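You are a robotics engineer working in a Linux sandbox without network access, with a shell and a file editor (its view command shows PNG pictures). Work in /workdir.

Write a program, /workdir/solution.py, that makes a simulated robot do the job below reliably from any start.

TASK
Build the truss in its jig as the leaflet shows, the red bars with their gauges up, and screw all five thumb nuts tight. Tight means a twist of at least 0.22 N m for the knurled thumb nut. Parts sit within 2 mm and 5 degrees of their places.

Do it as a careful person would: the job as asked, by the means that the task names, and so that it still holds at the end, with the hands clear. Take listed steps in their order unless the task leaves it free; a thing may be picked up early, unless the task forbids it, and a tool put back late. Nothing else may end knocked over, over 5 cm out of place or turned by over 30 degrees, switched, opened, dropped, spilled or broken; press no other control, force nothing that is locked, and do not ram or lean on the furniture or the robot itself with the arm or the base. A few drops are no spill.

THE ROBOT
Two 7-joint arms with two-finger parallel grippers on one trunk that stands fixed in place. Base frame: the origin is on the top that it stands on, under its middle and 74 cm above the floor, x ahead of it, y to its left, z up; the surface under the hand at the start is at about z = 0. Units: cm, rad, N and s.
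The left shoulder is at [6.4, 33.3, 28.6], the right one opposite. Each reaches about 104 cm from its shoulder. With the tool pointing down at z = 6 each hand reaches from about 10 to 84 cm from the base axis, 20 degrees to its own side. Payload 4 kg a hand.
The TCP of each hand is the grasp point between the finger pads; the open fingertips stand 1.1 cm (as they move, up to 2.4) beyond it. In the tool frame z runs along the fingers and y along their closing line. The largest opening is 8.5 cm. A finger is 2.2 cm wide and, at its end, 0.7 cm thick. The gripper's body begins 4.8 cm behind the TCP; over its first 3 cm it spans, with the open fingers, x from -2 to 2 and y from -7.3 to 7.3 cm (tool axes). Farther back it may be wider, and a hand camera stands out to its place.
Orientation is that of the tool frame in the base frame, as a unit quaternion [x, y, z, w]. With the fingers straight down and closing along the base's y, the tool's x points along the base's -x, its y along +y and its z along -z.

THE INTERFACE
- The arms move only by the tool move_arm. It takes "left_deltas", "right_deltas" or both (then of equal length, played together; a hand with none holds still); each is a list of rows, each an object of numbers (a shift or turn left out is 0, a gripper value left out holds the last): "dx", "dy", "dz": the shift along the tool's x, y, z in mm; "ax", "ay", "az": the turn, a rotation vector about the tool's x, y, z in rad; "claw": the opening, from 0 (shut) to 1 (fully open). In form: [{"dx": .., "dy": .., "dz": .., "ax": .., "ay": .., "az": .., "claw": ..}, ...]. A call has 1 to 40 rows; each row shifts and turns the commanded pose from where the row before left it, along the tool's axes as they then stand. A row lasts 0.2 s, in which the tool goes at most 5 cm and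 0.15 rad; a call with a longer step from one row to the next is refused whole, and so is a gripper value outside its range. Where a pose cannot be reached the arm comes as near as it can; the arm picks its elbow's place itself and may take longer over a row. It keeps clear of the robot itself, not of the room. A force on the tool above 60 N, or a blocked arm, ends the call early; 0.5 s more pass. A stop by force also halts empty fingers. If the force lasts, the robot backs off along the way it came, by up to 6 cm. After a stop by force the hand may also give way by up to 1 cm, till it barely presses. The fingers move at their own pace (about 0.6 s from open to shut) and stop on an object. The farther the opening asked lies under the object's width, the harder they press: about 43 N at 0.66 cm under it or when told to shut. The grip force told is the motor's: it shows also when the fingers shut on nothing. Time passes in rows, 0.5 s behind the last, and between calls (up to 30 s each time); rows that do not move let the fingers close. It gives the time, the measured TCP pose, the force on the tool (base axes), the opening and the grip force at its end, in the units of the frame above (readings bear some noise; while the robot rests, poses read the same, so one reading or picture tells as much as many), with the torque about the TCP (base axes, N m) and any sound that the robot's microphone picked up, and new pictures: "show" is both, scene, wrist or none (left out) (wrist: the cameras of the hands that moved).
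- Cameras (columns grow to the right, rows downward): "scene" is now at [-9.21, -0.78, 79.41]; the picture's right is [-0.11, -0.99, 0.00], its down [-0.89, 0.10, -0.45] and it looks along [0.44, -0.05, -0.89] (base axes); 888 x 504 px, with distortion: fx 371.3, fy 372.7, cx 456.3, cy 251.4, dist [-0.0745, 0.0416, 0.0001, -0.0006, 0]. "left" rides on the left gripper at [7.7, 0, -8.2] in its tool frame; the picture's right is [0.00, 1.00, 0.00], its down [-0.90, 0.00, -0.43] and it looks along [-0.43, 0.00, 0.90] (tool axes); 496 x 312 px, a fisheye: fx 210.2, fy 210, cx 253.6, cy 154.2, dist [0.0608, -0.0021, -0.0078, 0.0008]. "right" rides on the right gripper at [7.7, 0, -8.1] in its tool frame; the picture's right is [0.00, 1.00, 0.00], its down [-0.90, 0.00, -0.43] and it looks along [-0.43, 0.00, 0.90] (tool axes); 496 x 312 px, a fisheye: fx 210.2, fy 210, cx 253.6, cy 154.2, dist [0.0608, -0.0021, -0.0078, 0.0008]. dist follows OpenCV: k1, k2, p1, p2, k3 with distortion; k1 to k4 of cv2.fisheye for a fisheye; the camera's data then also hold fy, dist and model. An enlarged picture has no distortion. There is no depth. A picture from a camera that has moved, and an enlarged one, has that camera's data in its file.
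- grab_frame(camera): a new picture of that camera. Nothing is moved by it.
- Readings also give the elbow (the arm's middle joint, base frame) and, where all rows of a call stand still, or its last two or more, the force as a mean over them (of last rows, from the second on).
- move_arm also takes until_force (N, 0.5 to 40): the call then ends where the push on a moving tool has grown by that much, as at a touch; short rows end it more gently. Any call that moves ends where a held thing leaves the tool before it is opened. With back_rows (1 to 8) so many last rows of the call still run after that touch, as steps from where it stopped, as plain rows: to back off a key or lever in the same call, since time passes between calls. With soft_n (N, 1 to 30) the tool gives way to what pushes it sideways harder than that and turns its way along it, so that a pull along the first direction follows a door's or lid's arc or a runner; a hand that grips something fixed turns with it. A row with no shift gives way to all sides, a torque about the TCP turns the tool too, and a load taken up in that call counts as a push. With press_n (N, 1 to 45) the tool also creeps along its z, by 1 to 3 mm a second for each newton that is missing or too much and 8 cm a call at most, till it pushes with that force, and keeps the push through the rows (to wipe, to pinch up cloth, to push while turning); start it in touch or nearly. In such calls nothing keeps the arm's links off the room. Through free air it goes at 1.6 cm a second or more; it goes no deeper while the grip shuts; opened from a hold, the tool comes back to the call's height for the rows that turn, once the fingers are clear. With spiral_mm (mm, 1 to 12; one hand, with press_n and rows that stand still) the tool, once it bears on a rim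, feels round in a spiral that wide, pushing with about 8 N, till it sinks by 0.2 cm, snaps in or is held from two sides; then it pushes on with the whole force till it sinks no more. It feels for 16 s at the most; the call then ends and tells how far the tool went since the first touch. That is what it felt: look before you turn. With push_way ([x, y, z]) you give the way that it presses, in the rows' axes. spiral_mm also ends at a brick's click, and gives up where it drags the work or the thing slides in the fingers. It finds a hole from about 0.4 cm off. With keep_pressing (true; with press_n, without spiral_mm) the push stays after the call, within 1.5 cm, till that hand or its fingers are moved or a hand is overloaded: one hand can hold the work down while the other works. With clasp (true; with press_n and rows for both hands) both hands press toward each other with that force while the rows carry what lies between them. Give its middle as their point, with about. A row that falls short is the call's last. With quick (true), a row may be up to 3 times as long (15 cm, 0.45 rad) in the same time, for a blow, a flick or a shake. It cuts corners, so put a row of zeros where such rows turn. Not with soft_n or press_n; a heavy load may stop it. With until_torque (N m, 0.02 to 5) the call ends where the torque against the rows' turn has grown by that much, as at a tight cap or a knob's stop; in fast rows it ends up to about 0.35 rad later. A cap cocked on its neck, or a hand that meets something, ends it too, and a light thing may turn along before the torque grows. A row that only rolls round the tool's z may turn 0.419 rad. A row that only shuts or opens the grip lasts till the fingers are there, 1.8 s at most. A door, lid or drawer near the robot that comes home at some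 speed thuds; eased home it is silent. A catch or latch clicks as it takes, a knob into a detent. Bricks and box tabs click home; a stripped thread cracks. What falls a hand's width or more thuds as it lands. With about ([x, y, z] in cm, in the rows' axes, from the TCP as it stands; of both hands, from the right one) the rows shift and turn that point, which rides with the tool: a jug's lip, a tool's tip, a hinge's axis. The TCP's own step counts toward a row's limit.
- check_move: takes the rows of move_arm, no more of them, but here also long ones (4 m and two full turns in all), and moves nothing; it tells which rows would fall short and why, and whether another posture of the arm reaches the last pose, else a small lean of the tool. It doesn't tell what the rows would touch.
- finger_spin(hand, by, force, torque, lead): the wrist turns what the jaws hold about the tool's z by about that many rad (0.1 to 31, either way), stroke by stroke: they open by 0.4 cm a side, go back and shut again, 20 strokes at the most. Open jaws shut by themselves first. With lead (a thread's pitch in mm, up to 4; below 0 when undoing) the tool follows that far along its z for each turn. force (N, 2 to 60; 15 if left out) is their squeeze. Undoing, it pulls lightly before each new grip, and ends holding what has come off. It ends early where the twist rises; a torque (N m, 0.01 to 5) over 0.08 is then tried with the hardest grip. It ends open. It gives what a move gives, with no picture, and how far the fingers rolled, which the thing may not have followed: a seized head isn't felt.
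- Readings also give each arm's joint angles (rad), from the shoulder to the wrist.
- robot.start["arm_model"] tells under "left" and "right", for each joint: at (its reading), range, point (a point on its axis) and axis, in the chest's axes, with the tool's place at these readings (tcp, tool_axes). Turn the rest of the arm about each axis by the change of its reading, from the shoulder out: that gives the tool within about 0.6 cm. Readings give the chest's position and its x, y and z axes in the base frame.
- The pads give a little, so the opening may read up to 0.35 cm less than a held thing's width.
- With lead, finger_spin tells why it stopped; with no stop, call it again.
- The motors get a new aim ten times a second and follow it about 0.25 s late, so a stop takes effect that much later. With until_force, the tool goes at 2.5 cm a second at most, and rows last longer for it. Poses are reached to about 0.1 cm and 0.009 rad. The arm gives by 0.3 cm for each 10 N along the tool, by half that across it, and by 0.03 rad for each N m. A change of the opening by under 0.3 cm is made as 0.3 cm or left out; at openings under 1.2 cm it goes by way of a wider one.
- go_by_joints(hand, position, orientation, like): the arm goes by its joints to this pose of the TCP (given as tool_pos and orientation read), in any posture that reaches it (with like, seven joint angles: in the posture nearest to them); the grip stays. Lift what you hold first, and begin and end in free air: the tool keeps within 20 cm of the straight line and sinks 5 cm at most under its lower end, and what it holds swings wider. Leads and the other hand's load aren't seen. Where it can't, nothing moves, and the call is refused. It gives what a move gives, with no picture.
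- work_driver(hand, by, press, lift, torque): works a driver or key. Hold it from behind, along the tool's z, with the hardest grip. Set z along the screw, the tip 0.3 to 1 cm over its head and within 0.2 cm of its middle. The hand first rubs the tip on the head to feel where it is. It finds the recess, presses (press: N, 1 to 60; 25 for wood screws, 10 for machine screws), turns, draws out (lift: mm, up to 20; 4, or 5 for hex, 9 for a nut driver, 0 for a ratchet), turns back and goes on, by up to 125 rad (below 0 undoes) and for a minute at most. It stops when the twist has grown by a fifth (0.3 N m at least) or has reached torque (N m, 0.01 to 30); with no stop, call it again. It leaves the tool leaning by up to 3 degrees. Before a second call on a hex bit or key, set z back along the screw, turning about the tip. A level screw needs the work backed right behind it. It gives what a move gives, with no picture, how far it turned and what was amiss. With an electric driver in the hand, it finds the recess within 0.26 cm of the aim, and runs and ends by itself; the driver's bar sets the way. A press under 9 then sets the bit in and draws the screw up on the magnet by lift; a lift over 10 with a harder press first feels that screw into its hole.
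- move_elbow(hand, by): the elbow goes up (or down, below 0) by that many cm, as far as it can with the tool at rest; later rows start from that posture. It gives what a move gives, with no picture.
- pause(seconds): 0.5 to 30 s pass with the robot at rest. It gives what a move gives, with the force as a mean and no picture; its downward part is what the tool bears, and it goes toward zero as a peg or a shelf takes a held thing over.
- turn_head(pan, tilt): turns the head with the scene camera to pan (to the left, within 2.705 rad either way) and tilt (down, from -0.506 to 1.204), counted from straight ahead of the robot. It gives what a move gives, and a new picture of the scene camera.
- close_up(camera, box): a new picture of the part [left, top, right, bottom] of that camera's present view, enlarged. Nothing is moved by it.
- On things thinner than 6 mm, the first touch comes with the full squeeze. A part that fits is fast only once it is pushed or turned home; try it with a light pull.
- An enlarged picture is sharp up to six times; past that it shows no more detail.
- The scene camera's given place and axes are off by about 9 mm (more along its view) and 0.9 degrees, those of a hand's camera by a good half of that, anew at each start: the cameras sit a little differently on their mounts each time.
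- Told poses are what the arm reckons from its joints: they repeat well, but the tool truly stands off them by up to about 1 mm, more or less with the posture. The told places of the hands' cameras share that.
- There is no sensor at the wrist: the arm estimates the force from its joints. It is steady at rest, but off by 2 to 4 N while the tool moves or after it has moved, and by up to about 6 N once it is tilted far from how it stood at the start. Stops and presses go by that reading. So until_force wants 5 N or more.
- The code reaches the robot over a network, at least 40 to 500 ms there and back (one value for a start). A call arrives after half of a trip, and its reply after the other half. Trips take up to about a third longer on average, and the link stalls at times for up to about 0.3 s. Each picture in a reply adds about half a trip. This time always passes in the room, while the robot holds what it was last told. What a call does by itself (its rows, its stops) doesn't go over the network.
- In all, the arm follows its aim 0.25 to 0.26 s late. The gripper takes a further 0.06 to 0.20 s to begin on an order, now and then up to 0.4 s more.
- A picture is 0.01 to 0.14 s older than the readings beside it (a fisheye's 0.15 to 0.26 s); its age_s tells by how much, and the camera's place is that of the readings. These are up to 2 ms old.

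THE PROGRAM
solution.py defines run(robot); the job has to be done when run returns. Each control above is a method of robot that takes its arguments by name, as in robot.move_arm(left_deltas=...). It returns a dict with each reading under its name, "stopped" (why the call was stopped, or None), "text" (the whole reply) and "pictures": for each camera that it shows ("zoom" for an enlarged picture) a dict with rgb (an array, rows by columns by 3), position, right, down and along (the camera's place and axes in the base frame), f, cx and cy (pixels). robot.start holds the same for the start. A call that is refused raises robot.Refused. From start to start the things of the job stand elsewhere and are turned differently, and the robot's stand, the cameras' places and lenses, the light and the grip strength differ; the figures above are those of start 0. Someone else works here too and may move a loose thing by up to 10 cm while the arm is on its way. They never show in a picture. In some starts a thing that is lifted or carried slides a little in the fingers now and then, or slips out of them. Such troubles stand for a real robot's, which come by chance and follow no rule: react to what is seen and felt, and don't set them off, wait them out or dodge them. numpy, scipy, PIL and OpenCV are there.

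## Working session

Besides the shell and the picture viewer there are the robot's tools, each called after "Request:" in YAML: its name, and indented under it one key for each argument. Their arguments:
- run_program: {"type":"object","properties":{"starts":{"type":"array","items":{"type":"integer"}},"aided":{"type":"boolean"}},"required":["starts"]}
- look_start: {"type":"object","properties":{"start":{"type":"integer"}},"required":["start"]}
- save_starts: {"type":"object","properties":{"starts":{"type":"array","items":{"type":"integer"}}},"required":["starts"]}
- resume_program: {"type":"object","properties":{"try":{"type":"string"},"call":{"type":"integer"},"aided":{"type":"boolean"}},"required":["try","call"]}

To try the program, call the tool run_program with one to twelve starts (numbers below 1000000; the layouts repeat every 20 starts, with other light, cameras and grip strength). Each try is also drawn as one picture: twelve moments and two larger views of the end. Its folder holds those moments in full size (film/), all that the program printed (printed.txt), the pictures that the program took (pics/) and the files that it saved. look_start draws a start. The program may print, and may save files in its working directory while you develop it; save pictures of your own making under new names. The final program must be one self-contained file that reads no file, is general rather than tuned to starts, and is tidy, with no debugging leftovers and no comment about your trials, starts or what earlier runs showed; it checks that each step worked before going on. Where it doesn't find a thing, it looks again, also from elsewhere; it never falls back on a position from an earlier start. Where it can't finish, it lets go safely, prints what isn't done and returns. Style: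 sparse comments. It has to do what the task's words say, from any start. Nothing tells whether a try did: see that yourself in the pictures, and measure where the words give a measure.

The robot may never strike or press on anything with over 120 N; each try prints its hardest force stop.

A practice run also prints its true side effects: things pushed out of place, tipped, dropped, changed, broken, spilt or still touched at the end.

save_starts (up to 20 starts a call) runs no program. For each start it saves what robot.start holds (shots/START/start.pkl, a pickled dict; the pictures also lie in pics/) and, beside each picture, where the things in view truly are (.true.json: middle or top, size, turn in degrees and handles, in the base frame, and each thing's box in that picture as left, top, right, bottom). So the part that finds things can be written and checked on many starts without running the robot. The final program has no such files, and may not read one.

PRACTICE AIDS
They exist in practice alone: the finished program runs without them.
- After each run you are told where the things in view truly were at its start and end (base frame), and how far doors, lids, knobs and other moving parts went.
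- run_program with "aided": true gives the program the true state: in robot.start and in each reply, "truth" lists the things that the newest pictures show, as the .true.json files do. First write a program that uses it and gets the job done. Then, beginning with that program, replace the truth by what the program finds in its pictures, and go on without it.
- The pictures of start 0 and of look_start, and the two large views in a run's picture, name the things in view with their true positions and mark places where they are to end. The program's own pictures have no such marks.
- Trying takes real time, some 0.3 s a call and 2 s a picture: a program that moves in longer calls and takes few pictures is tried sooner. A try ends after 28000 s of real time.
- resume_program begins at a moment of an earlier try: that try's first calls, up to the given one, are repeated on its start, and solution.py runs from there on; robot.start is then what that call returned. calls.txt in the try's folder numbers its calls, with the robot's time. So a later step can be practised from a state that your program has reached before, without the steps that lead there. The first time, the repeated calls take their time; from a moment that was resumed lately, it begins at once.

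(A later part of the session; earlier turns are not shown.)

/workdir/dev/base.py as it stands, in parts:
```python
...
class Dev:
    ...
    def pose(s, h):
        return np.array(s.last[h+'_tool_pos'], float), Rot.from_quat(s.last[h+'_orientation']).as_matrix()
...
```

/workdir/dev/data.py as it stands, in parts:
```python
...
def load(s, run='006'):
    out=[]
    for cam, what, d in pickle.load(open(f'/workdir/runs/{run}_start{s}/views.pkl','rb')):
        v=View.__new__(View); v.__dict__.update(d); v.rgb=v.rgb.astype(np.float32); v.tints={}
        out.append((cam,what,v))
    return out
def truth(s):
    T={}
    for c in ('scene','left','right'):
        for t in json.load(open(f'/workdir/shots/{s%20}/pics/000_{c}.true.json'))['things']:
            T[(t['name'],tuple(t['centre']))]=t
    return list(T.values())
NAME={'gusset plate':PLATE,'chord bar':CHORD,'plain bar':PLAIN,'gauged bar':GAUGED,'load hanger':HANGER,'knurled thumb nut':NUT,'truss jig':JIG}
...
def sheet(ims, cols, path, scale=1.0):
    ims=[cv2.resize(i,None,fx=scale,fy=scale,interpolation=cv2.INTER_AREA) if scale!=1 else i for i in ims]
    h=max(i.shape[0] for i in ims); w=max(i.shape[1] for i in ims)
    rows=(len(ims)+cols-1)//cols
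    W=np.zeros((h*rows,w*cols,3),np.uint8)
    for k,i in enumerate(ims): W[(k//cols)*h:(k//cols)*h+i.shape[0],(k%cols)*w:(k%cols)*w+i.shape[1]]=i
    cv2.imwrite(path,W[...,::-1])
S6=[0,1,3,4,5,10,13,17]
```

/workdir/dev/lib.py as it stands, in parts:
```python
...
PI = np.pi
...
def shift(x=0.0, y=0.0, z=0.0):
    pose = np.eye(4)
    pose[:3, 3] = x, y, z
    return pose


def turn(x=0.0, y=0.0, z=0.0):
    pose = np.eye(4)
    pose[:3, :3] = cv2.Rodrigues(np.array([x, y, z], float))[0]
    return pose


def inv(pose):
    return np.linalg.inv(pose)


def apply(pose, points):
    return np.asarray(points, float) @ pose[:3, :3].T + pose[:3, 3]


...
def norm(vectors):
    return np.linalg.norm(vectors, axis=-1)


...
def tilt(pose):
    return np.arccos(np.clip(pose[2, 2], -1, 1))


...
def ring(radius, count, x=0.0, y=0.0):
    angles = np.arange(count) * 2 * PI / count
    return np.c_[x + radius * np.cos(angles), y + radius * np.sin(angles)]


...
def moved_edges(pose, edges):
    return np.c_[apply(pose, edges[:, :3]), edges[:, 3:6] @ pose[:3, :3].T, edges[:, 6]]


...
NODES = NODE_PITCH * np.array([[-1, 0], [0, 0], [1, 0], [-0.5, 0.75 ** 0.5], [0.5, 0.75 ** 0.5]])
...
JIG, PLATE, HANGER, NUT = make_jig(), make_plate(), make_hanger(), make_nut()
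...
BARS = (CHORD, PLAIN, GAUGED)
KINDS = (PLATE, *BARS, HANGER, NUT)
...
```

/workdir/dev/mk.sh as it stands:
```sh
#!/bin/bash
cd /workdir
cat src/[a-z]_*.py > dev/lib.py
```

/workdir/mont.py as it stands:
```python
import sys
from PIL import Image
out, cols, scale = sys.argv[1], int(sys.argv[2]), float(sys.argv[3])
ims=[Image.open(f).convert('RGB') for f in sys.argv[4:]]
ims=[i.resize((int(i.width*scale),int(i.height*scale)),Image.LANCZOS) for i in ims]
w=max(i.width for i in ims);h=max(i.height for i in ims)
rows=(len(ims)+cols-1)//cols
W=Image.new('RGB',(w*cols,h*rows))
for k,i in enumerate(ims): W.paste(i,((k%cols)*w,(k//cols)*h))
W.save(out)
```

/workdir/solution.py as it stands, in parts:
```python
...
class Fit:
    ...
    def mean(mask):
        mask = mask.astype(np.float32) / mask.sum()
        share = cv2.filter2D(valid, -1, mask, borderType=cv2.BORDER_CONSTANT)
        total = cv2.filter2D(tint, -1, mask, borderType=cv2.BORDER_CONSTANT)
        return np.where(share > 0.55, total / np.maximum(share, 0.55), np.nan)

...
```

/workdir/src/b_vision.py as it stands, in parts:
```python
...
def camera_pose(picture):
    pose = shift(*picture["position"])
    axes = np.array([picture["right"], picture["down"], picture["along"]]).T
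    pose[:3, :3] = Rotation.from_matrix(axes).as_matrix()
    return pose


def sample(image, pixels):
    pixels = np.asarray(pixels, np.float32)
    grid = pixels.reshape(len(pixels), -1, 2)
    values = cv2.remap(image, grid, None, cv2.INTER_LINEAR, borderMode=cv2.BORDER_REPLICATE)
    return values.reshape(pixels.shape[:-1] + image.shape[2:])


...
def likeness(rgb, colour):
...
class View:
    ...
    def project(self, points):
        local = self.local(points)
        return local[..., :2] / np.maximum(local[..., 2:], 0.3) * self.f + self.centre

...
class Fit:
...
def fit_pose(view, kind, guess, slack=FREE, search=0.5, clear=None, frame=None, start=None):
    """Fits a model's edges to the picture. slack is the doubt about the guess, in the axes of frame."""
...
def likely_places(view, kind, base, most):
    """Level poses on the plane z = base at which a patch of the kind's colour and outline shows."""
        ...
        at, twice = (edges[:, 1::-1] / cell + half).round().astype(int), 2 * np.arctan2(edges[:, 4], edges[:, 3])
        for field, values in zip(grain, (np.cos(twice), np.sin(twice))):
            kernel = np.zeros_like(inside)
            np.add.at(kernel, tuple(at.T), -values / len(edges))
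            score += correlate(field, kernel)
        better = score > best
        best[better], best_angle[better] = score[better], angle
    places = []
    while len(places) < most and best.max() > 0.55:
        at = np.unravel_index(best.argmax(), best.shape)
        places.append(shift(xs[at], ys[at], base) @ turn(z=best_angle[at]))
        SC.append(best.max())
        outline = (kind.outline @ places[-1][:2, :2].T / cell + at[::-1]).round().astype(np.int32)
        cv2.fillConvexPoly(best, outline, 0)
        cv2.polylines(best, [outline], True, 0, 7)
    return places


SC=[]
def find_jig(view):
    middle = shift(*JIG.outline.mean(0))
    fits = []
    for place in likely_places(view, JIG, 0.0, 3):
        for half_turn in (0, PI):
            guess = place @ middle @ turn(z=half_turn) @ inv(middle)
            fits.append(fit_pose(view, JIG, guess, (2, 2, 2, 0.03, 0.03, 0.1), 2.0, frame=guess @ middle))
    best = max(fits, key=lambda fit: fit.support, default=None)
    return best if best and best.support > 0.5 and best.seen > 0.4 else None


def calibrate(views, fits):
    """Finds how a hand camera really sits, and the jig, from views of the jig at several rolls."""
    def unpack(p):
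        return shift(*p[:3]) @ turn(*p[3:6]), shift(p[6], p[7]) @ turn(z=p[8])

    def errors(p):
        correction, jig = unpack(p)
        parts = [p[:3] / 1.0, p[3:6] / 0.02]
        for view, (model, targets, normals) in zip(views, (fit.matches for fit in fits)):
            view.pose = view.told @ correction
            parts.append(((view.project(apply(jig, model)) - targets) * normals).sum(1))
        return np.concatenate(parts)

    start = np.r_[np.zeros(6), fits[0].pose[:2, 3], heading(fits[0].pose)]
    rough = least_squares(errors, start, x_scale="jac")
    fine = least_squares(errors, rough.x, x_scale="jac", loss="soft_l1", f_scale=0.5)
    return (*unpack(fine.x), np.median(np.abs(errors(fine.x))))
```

```bash
cd /workdir/dev && cat > t_cam.py <<'EOF'
from data import *
ims=[]
for s in range(20):
    d=pickle.load(open(f'../shots/{s}/start.pkl','rb'))
    T=truth(s); tj=[t for t in T if t['name']=='truss jig'][0]
    J=shift(*tj['centre'][:2])@turn(z=np.radians(tj['yaw']))@shift(y=-4.4)
    N=apply(J,np.c_[NODES,np.zeros(5)])[:,:2]; B=apply(J,np.c_[JIG.outline,np.zeros(4)])
    print(s,'wall gap %.1f'%(B[:,0].max()-N[:,0].max()),'xmax %.0f'%B[:,0].max(),'trunk %.1f'%norm(N).min(),'L %.0f-%.0f'%(norm(N-[6.4,33.3]).min(),norm(N-[6.4,33.3]).max()),'R %.0f-%.0f'%(norm(N-[6.4,-33.3]).min(),norm(N-[6.4,-33.3]).max()))
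print(np.array(d['arm_model']['left']['range']).T)
EOF
python3 t_cam.py; ls ../runs/004_start19/film | head -20; cd ..; python3 -c "
from PIL import Image
import glob
f=sorted(glob.glob('runs/004_start19/film/*'))
print([Image.open(x).size for x in f[:2]])"
```

```text
0 wall gap 5.0 xmax 50 trunk 19.2 L 33-54 R 29-50
1 wall gap 5.9 xmax 50 trunk 19.2 L 24-43 R 38-59
2 wall gap 4.1 xmax 42 trunk 27.0 L 23-44 R 35-58
3 wall gap 4.1 xmax 42 trunk 26.8 L 26-48 R 31-54
4 wall gap 4.1 xmax 42 trunk 27.0 L 23-44 R 35-58
5 wall gap 4.1 xmax 47 trunk 31.6 L 33-55 R 31-53
6 wall gap 5.8 xmax 47 trunk 19.9 L 18-42 R 41-55
7 wall gap 4.1 xmax 42 trunk 27.0 L 23-44 R 35-58
8 wall gap 4.1 xmax 42 trunk 27.0 L 23-44 R 35-58
9 wall gap 4.9 xmax 49 trunk 22.1 L 25-46 R 37-56
10 wall gap 4.9 xmax 47 trunk 17.4 L 22-44 R 39-59
11 wall gap 4.5 xmax 37 trunk 21.0 L 18-40 R 34-59
12 wall gap 4.5 xmax 52 trunk 36.0 L 32-50 R 43-66
13 wall gap 8.8 xmax 48 trunk 14.6 L 34-48 R 31-54
14 wall gap 4.7 xmax 38 trunk 22.8 L 16-37 R 38-62
15 wall gap 6.7 xmax 35 trunk 17.0 L 21-44 R 36-59
16 wall gap 6.8 xmax 38 trunk 20.4 L 19-41 R 42-64
17 wall gap 4.5 xmax 44 trunk 13.1 L 25-45 R 34-53
18 wall gap 4.1 xmax 47 trunk 31.6 L 26-45 R 42-65
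19 wall gap 4.1 xmax 42 trunk 27.0 L 23-44 R 35-58
[[-3.054 -2.199 -3.054  0.035 -3.054 -2.042 -3.054]
 [ 3.054  2.199  3.054  2.531  3.054  2.042  3.054]]
00_0s.png
01_17s.png
02_22s.png
03_33s.png
04_38s.png
05_52s.png
06_58s.png
07_70s.png
08_76s.png
09_147s.png
10_219s.png
11_270s.png
[(640, 400), (640, 400)]
```

```bash
cd /workdir && python3 mont.py v/m.png 2 0.8 runs/004_start19/film/{03_33s,09_147s}.png; cd dev; cat > t_cam.py <<'EOF'
from data import *
ims=[]
for s in (0,3,7,12):
    d=pickle.load(open(f'../shots/{s}/start.pkl','rb'))
    p=d['pictures']['scene']; cam=camera_pose(p)
    K=np.array([[p['f'],0,p['cx']],[0,p.get('fy',p['f']),p['cy']],[0,0,1]])
    for side in ('right',):
        T=shift(*d[side+'_tool_pos']); T[:3,:3]=Rotation.from_quat(d[side+'_orientation']).as_matrix()
        def pr(P): return cv2.projectPoints(apply(inv(cam)@T,P),np.zeros(3),np.zeros(3),K,np.array(p['dist']))[0][:,0]
        c=pr([[3,0,-8]])[0].astype(int); S=3
        im=np.pad(p['rgb'],((100,100),(100,100),(0,0)))[c[1]+100-50:c[1]+100+50,c[0]+100-70:c[0]+100+70]
        im=cv2.resize(im,None,fx=S,fy=S,interpolation=cv2.INTER_CUBIC)
        for P,col in (([[0,4.25,1.1],[0,-4.25,1.1],[7.7,0,-8.2]],(255,0,0)),([[x,y,-9] for x in (7.7,10) for y in (-4.5,4.5)],(0,0,255))):
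            for q in pr(P): cv2.circle(im,tuple(int(a) for a in (q-c+[70,50])*S),2,col,-1)
        ims.append(im)
sheet(ims[:2],2,'../v/m2.png')
EOF
python3 t_cam.py
```

```text
(no output)
```

View /workdir/v/m.png

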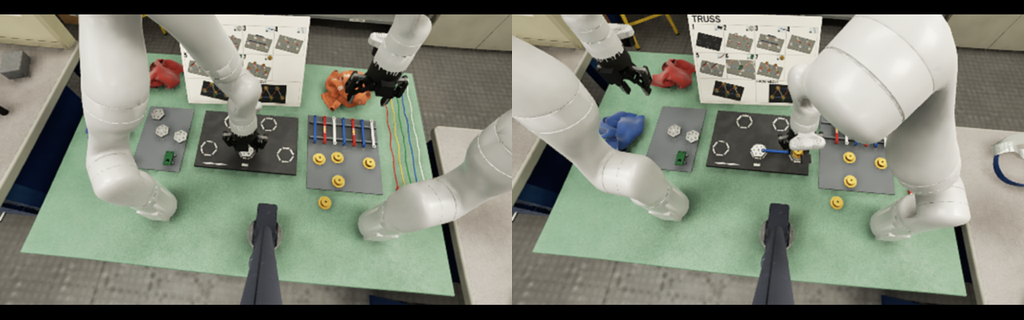

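View /workdir/v/m2.png

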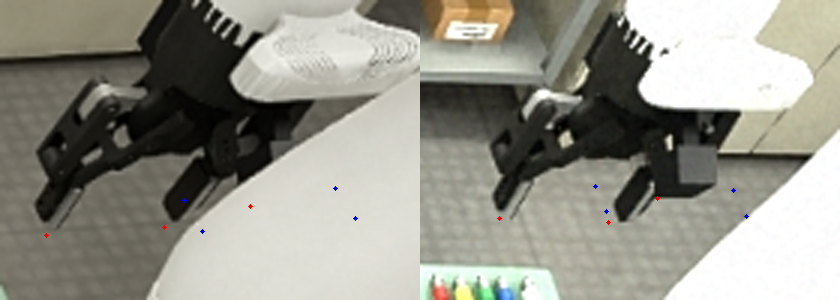

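```bash
cd /workdir && python3 - <<'EOF'
p='src/b_vision.py'; s=open(p).read()
s=s.replace("        SC.append(best.max())\n","").replace("SC=[]\n","")
s=s.replace("best.max() > 0.55:","best.max() > (0.3 if kind is JIG else 0.85):")
s=s.replace("best.support > 0.5 and best.seen > 0.4","best.support > 0.42 and best.seen > 0.4")
a=s.index('def calibrate')
s=s[:a]+'''def has_colour(view, kind, pose):
    border = moved_edges(pose, kind.edges[kind.edges[:, 6] > 1])
    if kind in BARS:
        border = border[norm(border[:, :3] - pose[:3, 3]) < 4.6]
    inward = np.cross(pose[:3, 2], border[:, 3:6])
    inner, outer = (view.project(border[:, :3] + depth * inward) for depth in (0.25, -0.6))
    visible = sample(view.clear, inner) > 0
    if visible.sum() < 8:
        return False
    face, ground = (sample(view.rgb, pixels[visible]) for pixels in (inner, outer))
    tint = likeness(face, kind.colour)
    if kind.colour == "white" and np.ptp(np.log(np.median(face, 0) + 20)) > 0.2:
        return False
    least = {"white": 4.7, "blue": 0.3, "red": 0.35, "green": 0.27, "yellow": 0.18}[kind.colour]
    stands_out = np.mean(tint - likeness(ground, kind.colour) > 0.08)
    return np.median(tint) > least and stands_out > (0.65 if kind in BARS else 0.4)


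def best_fit(view, kind, guess, starts, **options):
    """Fits from one start after another till a fit is beyond doubt."""
    best = Fit(guess)
    for start in starts:
        fit = fit_pose(view, kind, start if guess is None else guess, start=start, **options)
        if fit.support > best.support + 0.01 and fit.seen > 0.3:
            best = fit
        if best.support > 0.92:
            break
    return best


def fit_loose(view, kind, place):
    face = shift(z=kind.face)
    starts = [place, place @ turn(z=PI)] if kind is HANGER else [place]
    tips = [(0, 0.12), (0, -0.12), (0, 0.25), (0, -0.25)] if kind in BARS else ring(0.28, 6)
    starts += [start @ face @ turn(*tip) @ inv(face) for tip in tips for start in starts]
    fit = best_fit(view, kind, None, starts, slack=(1.5, 1.5, 1.0, 0.04 if kind in BARS else 0.3, 0.3, 0.3), search=0.6)
    return fit if fit.support > 0.7 and has_colour(view, kind, fit.pose) else None


def find_parts(view, kind):
    base = 1.6 if kind.height < 1 else 0.8
    fits = (fit_loose(view, kind, place) for place in likely_places(view, kind, base, kind.count + 2))
    return [fit for fit in fits if fit and fit.seen > 0.7 and -1.2 < fit.pose[2, 3] < 5.5]


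'''+s[a:]
open(p,'w').write(s)
EOF
dev/mk.sh; cd dev; cat > t_find.py <<'EOF'
from data import *
C=pickle.load(open('cal6.pkl','rb'))
R={}
for s in S6:
    T=truth(s)
    for cam,w,v in load(s):
        if w!='parts' and cam!='scene': continue
        v.pose=v.told@C[s,cam]; t0=time.time()
        for kind in KINDS:
            F=find_parts(v,kind)
            if cam=='scene' and len(F)!=kind.count: print(s,kind.name,len(F))
            for f in F:
                c=apply(f.pose,[0,0,kind.height/2])
                tt=[t for t in T if NAME[t['name']] is kind and norm(np.array(t['centre'][:2])-c[:2])<1.5]
                r=R.setdefault((cam=='scene',kind.name),([],[]))
                if tt: r[0].append([f.support,norm((c-tt[0]['centre'])[:2]),abs(c[2]-tt[0]['centre'][2]),abs(np.degrees(tilt(f.pose))-tt[0]['tilt'])])
                elif kind is not NUT or c[0]>36 or c[1]>0: r[1].append((s,*c.round().astype(int).tolist()[:2],float(f.support.round(2))))
for k,(a,b) in sorted(R.items()):
    a=np.array(a); print(k,len(a),'sup',np.sort(a[:,0])[:3].round(2),'med',np.median(a,0).round(2),'max',a.max(0)[1:].round(1),'| false',b[:8])
EOF
OMP_NUM_THREADS=1 python3 t_find.py
```

```text
1 gusset plate 3
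3 blue bar 4
5 thumb nut 3
17 gusset plate 4
17 white bar 3
(False, 'blue bar') 37 sup [0.9 0.9 0.9] med [0.96 0.15 0.16 2.51] max [ 0.6  0.8 20.3] | false []
(False, 'gusset plate') 72 sup [0.92 0.98 1.  ] med [1.   0.09 0.1  0.98] max [0.4 0.3 2.9] | false [(10, 44, -22, 0.78), (17, 41, -21, 0.83)]
(False, 'load hanger') 14 sup [0.71 0.71 0.88] med [0.9  0.22 0.33 3.42] max [ 0.7  0.6 16.1] | false []
(False, 'red bar') 25 sup [0.88 0.88 0.9 ] med [0.94 0.15 0.16 2.36] max [0.5 0.4 8. ] | false []
(False, 'thumb nut') 32 sup [0.91 0.92 0.93] med [1.   0.18 0.4  1.83] max [0.8 0.7 5. ] | false []
(False, 'white bar') 24 sup [0.94 0.96 0.98] med [1.   0.21 0.39 2.12] max [ 0.5  1.  12.4] | false [(0, 52, -8, 0.73), (4, 45, -6, 0.71)]
(True, 'blue bar') 24 sup [0.88 0.88 0.9 ] med [0.92 0.19 0.31 2.31] max [0.6 0.4 9.8] | false [(3, 59, -52, 0.73)]
(True, 'gusset plate') 37 sup [0.92 1.   1.  ] med [1.   0.25 0.21 0.83] max [1.2 0.8 2. ] | false []
(True, 'load hanger') 8 sup [0.77 0.82 0.86] med [0.89 0.3  0.18 3.17] max [0.5 0.5 6.8] | false []
(True, 'red bar') 16 sup [0.87 0.9  0.9 ] med [0.92 0.18 0.29 2.31] max [0.6 0.4 9.6] | false []
(True, 'thumb nut') 16 sup [0.76 0.87 0.89] med [0.94 0.2  0.1  1.18] max [0.4 0.5 7.5] | false []
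(True, 'white bar') 16 sup [0.94 0.94 1.  ] med [1.   0.23 0.03 0.99] max [ 0.4  0.1 13. ] | false [(17, 45, -7, 0.71)]
```

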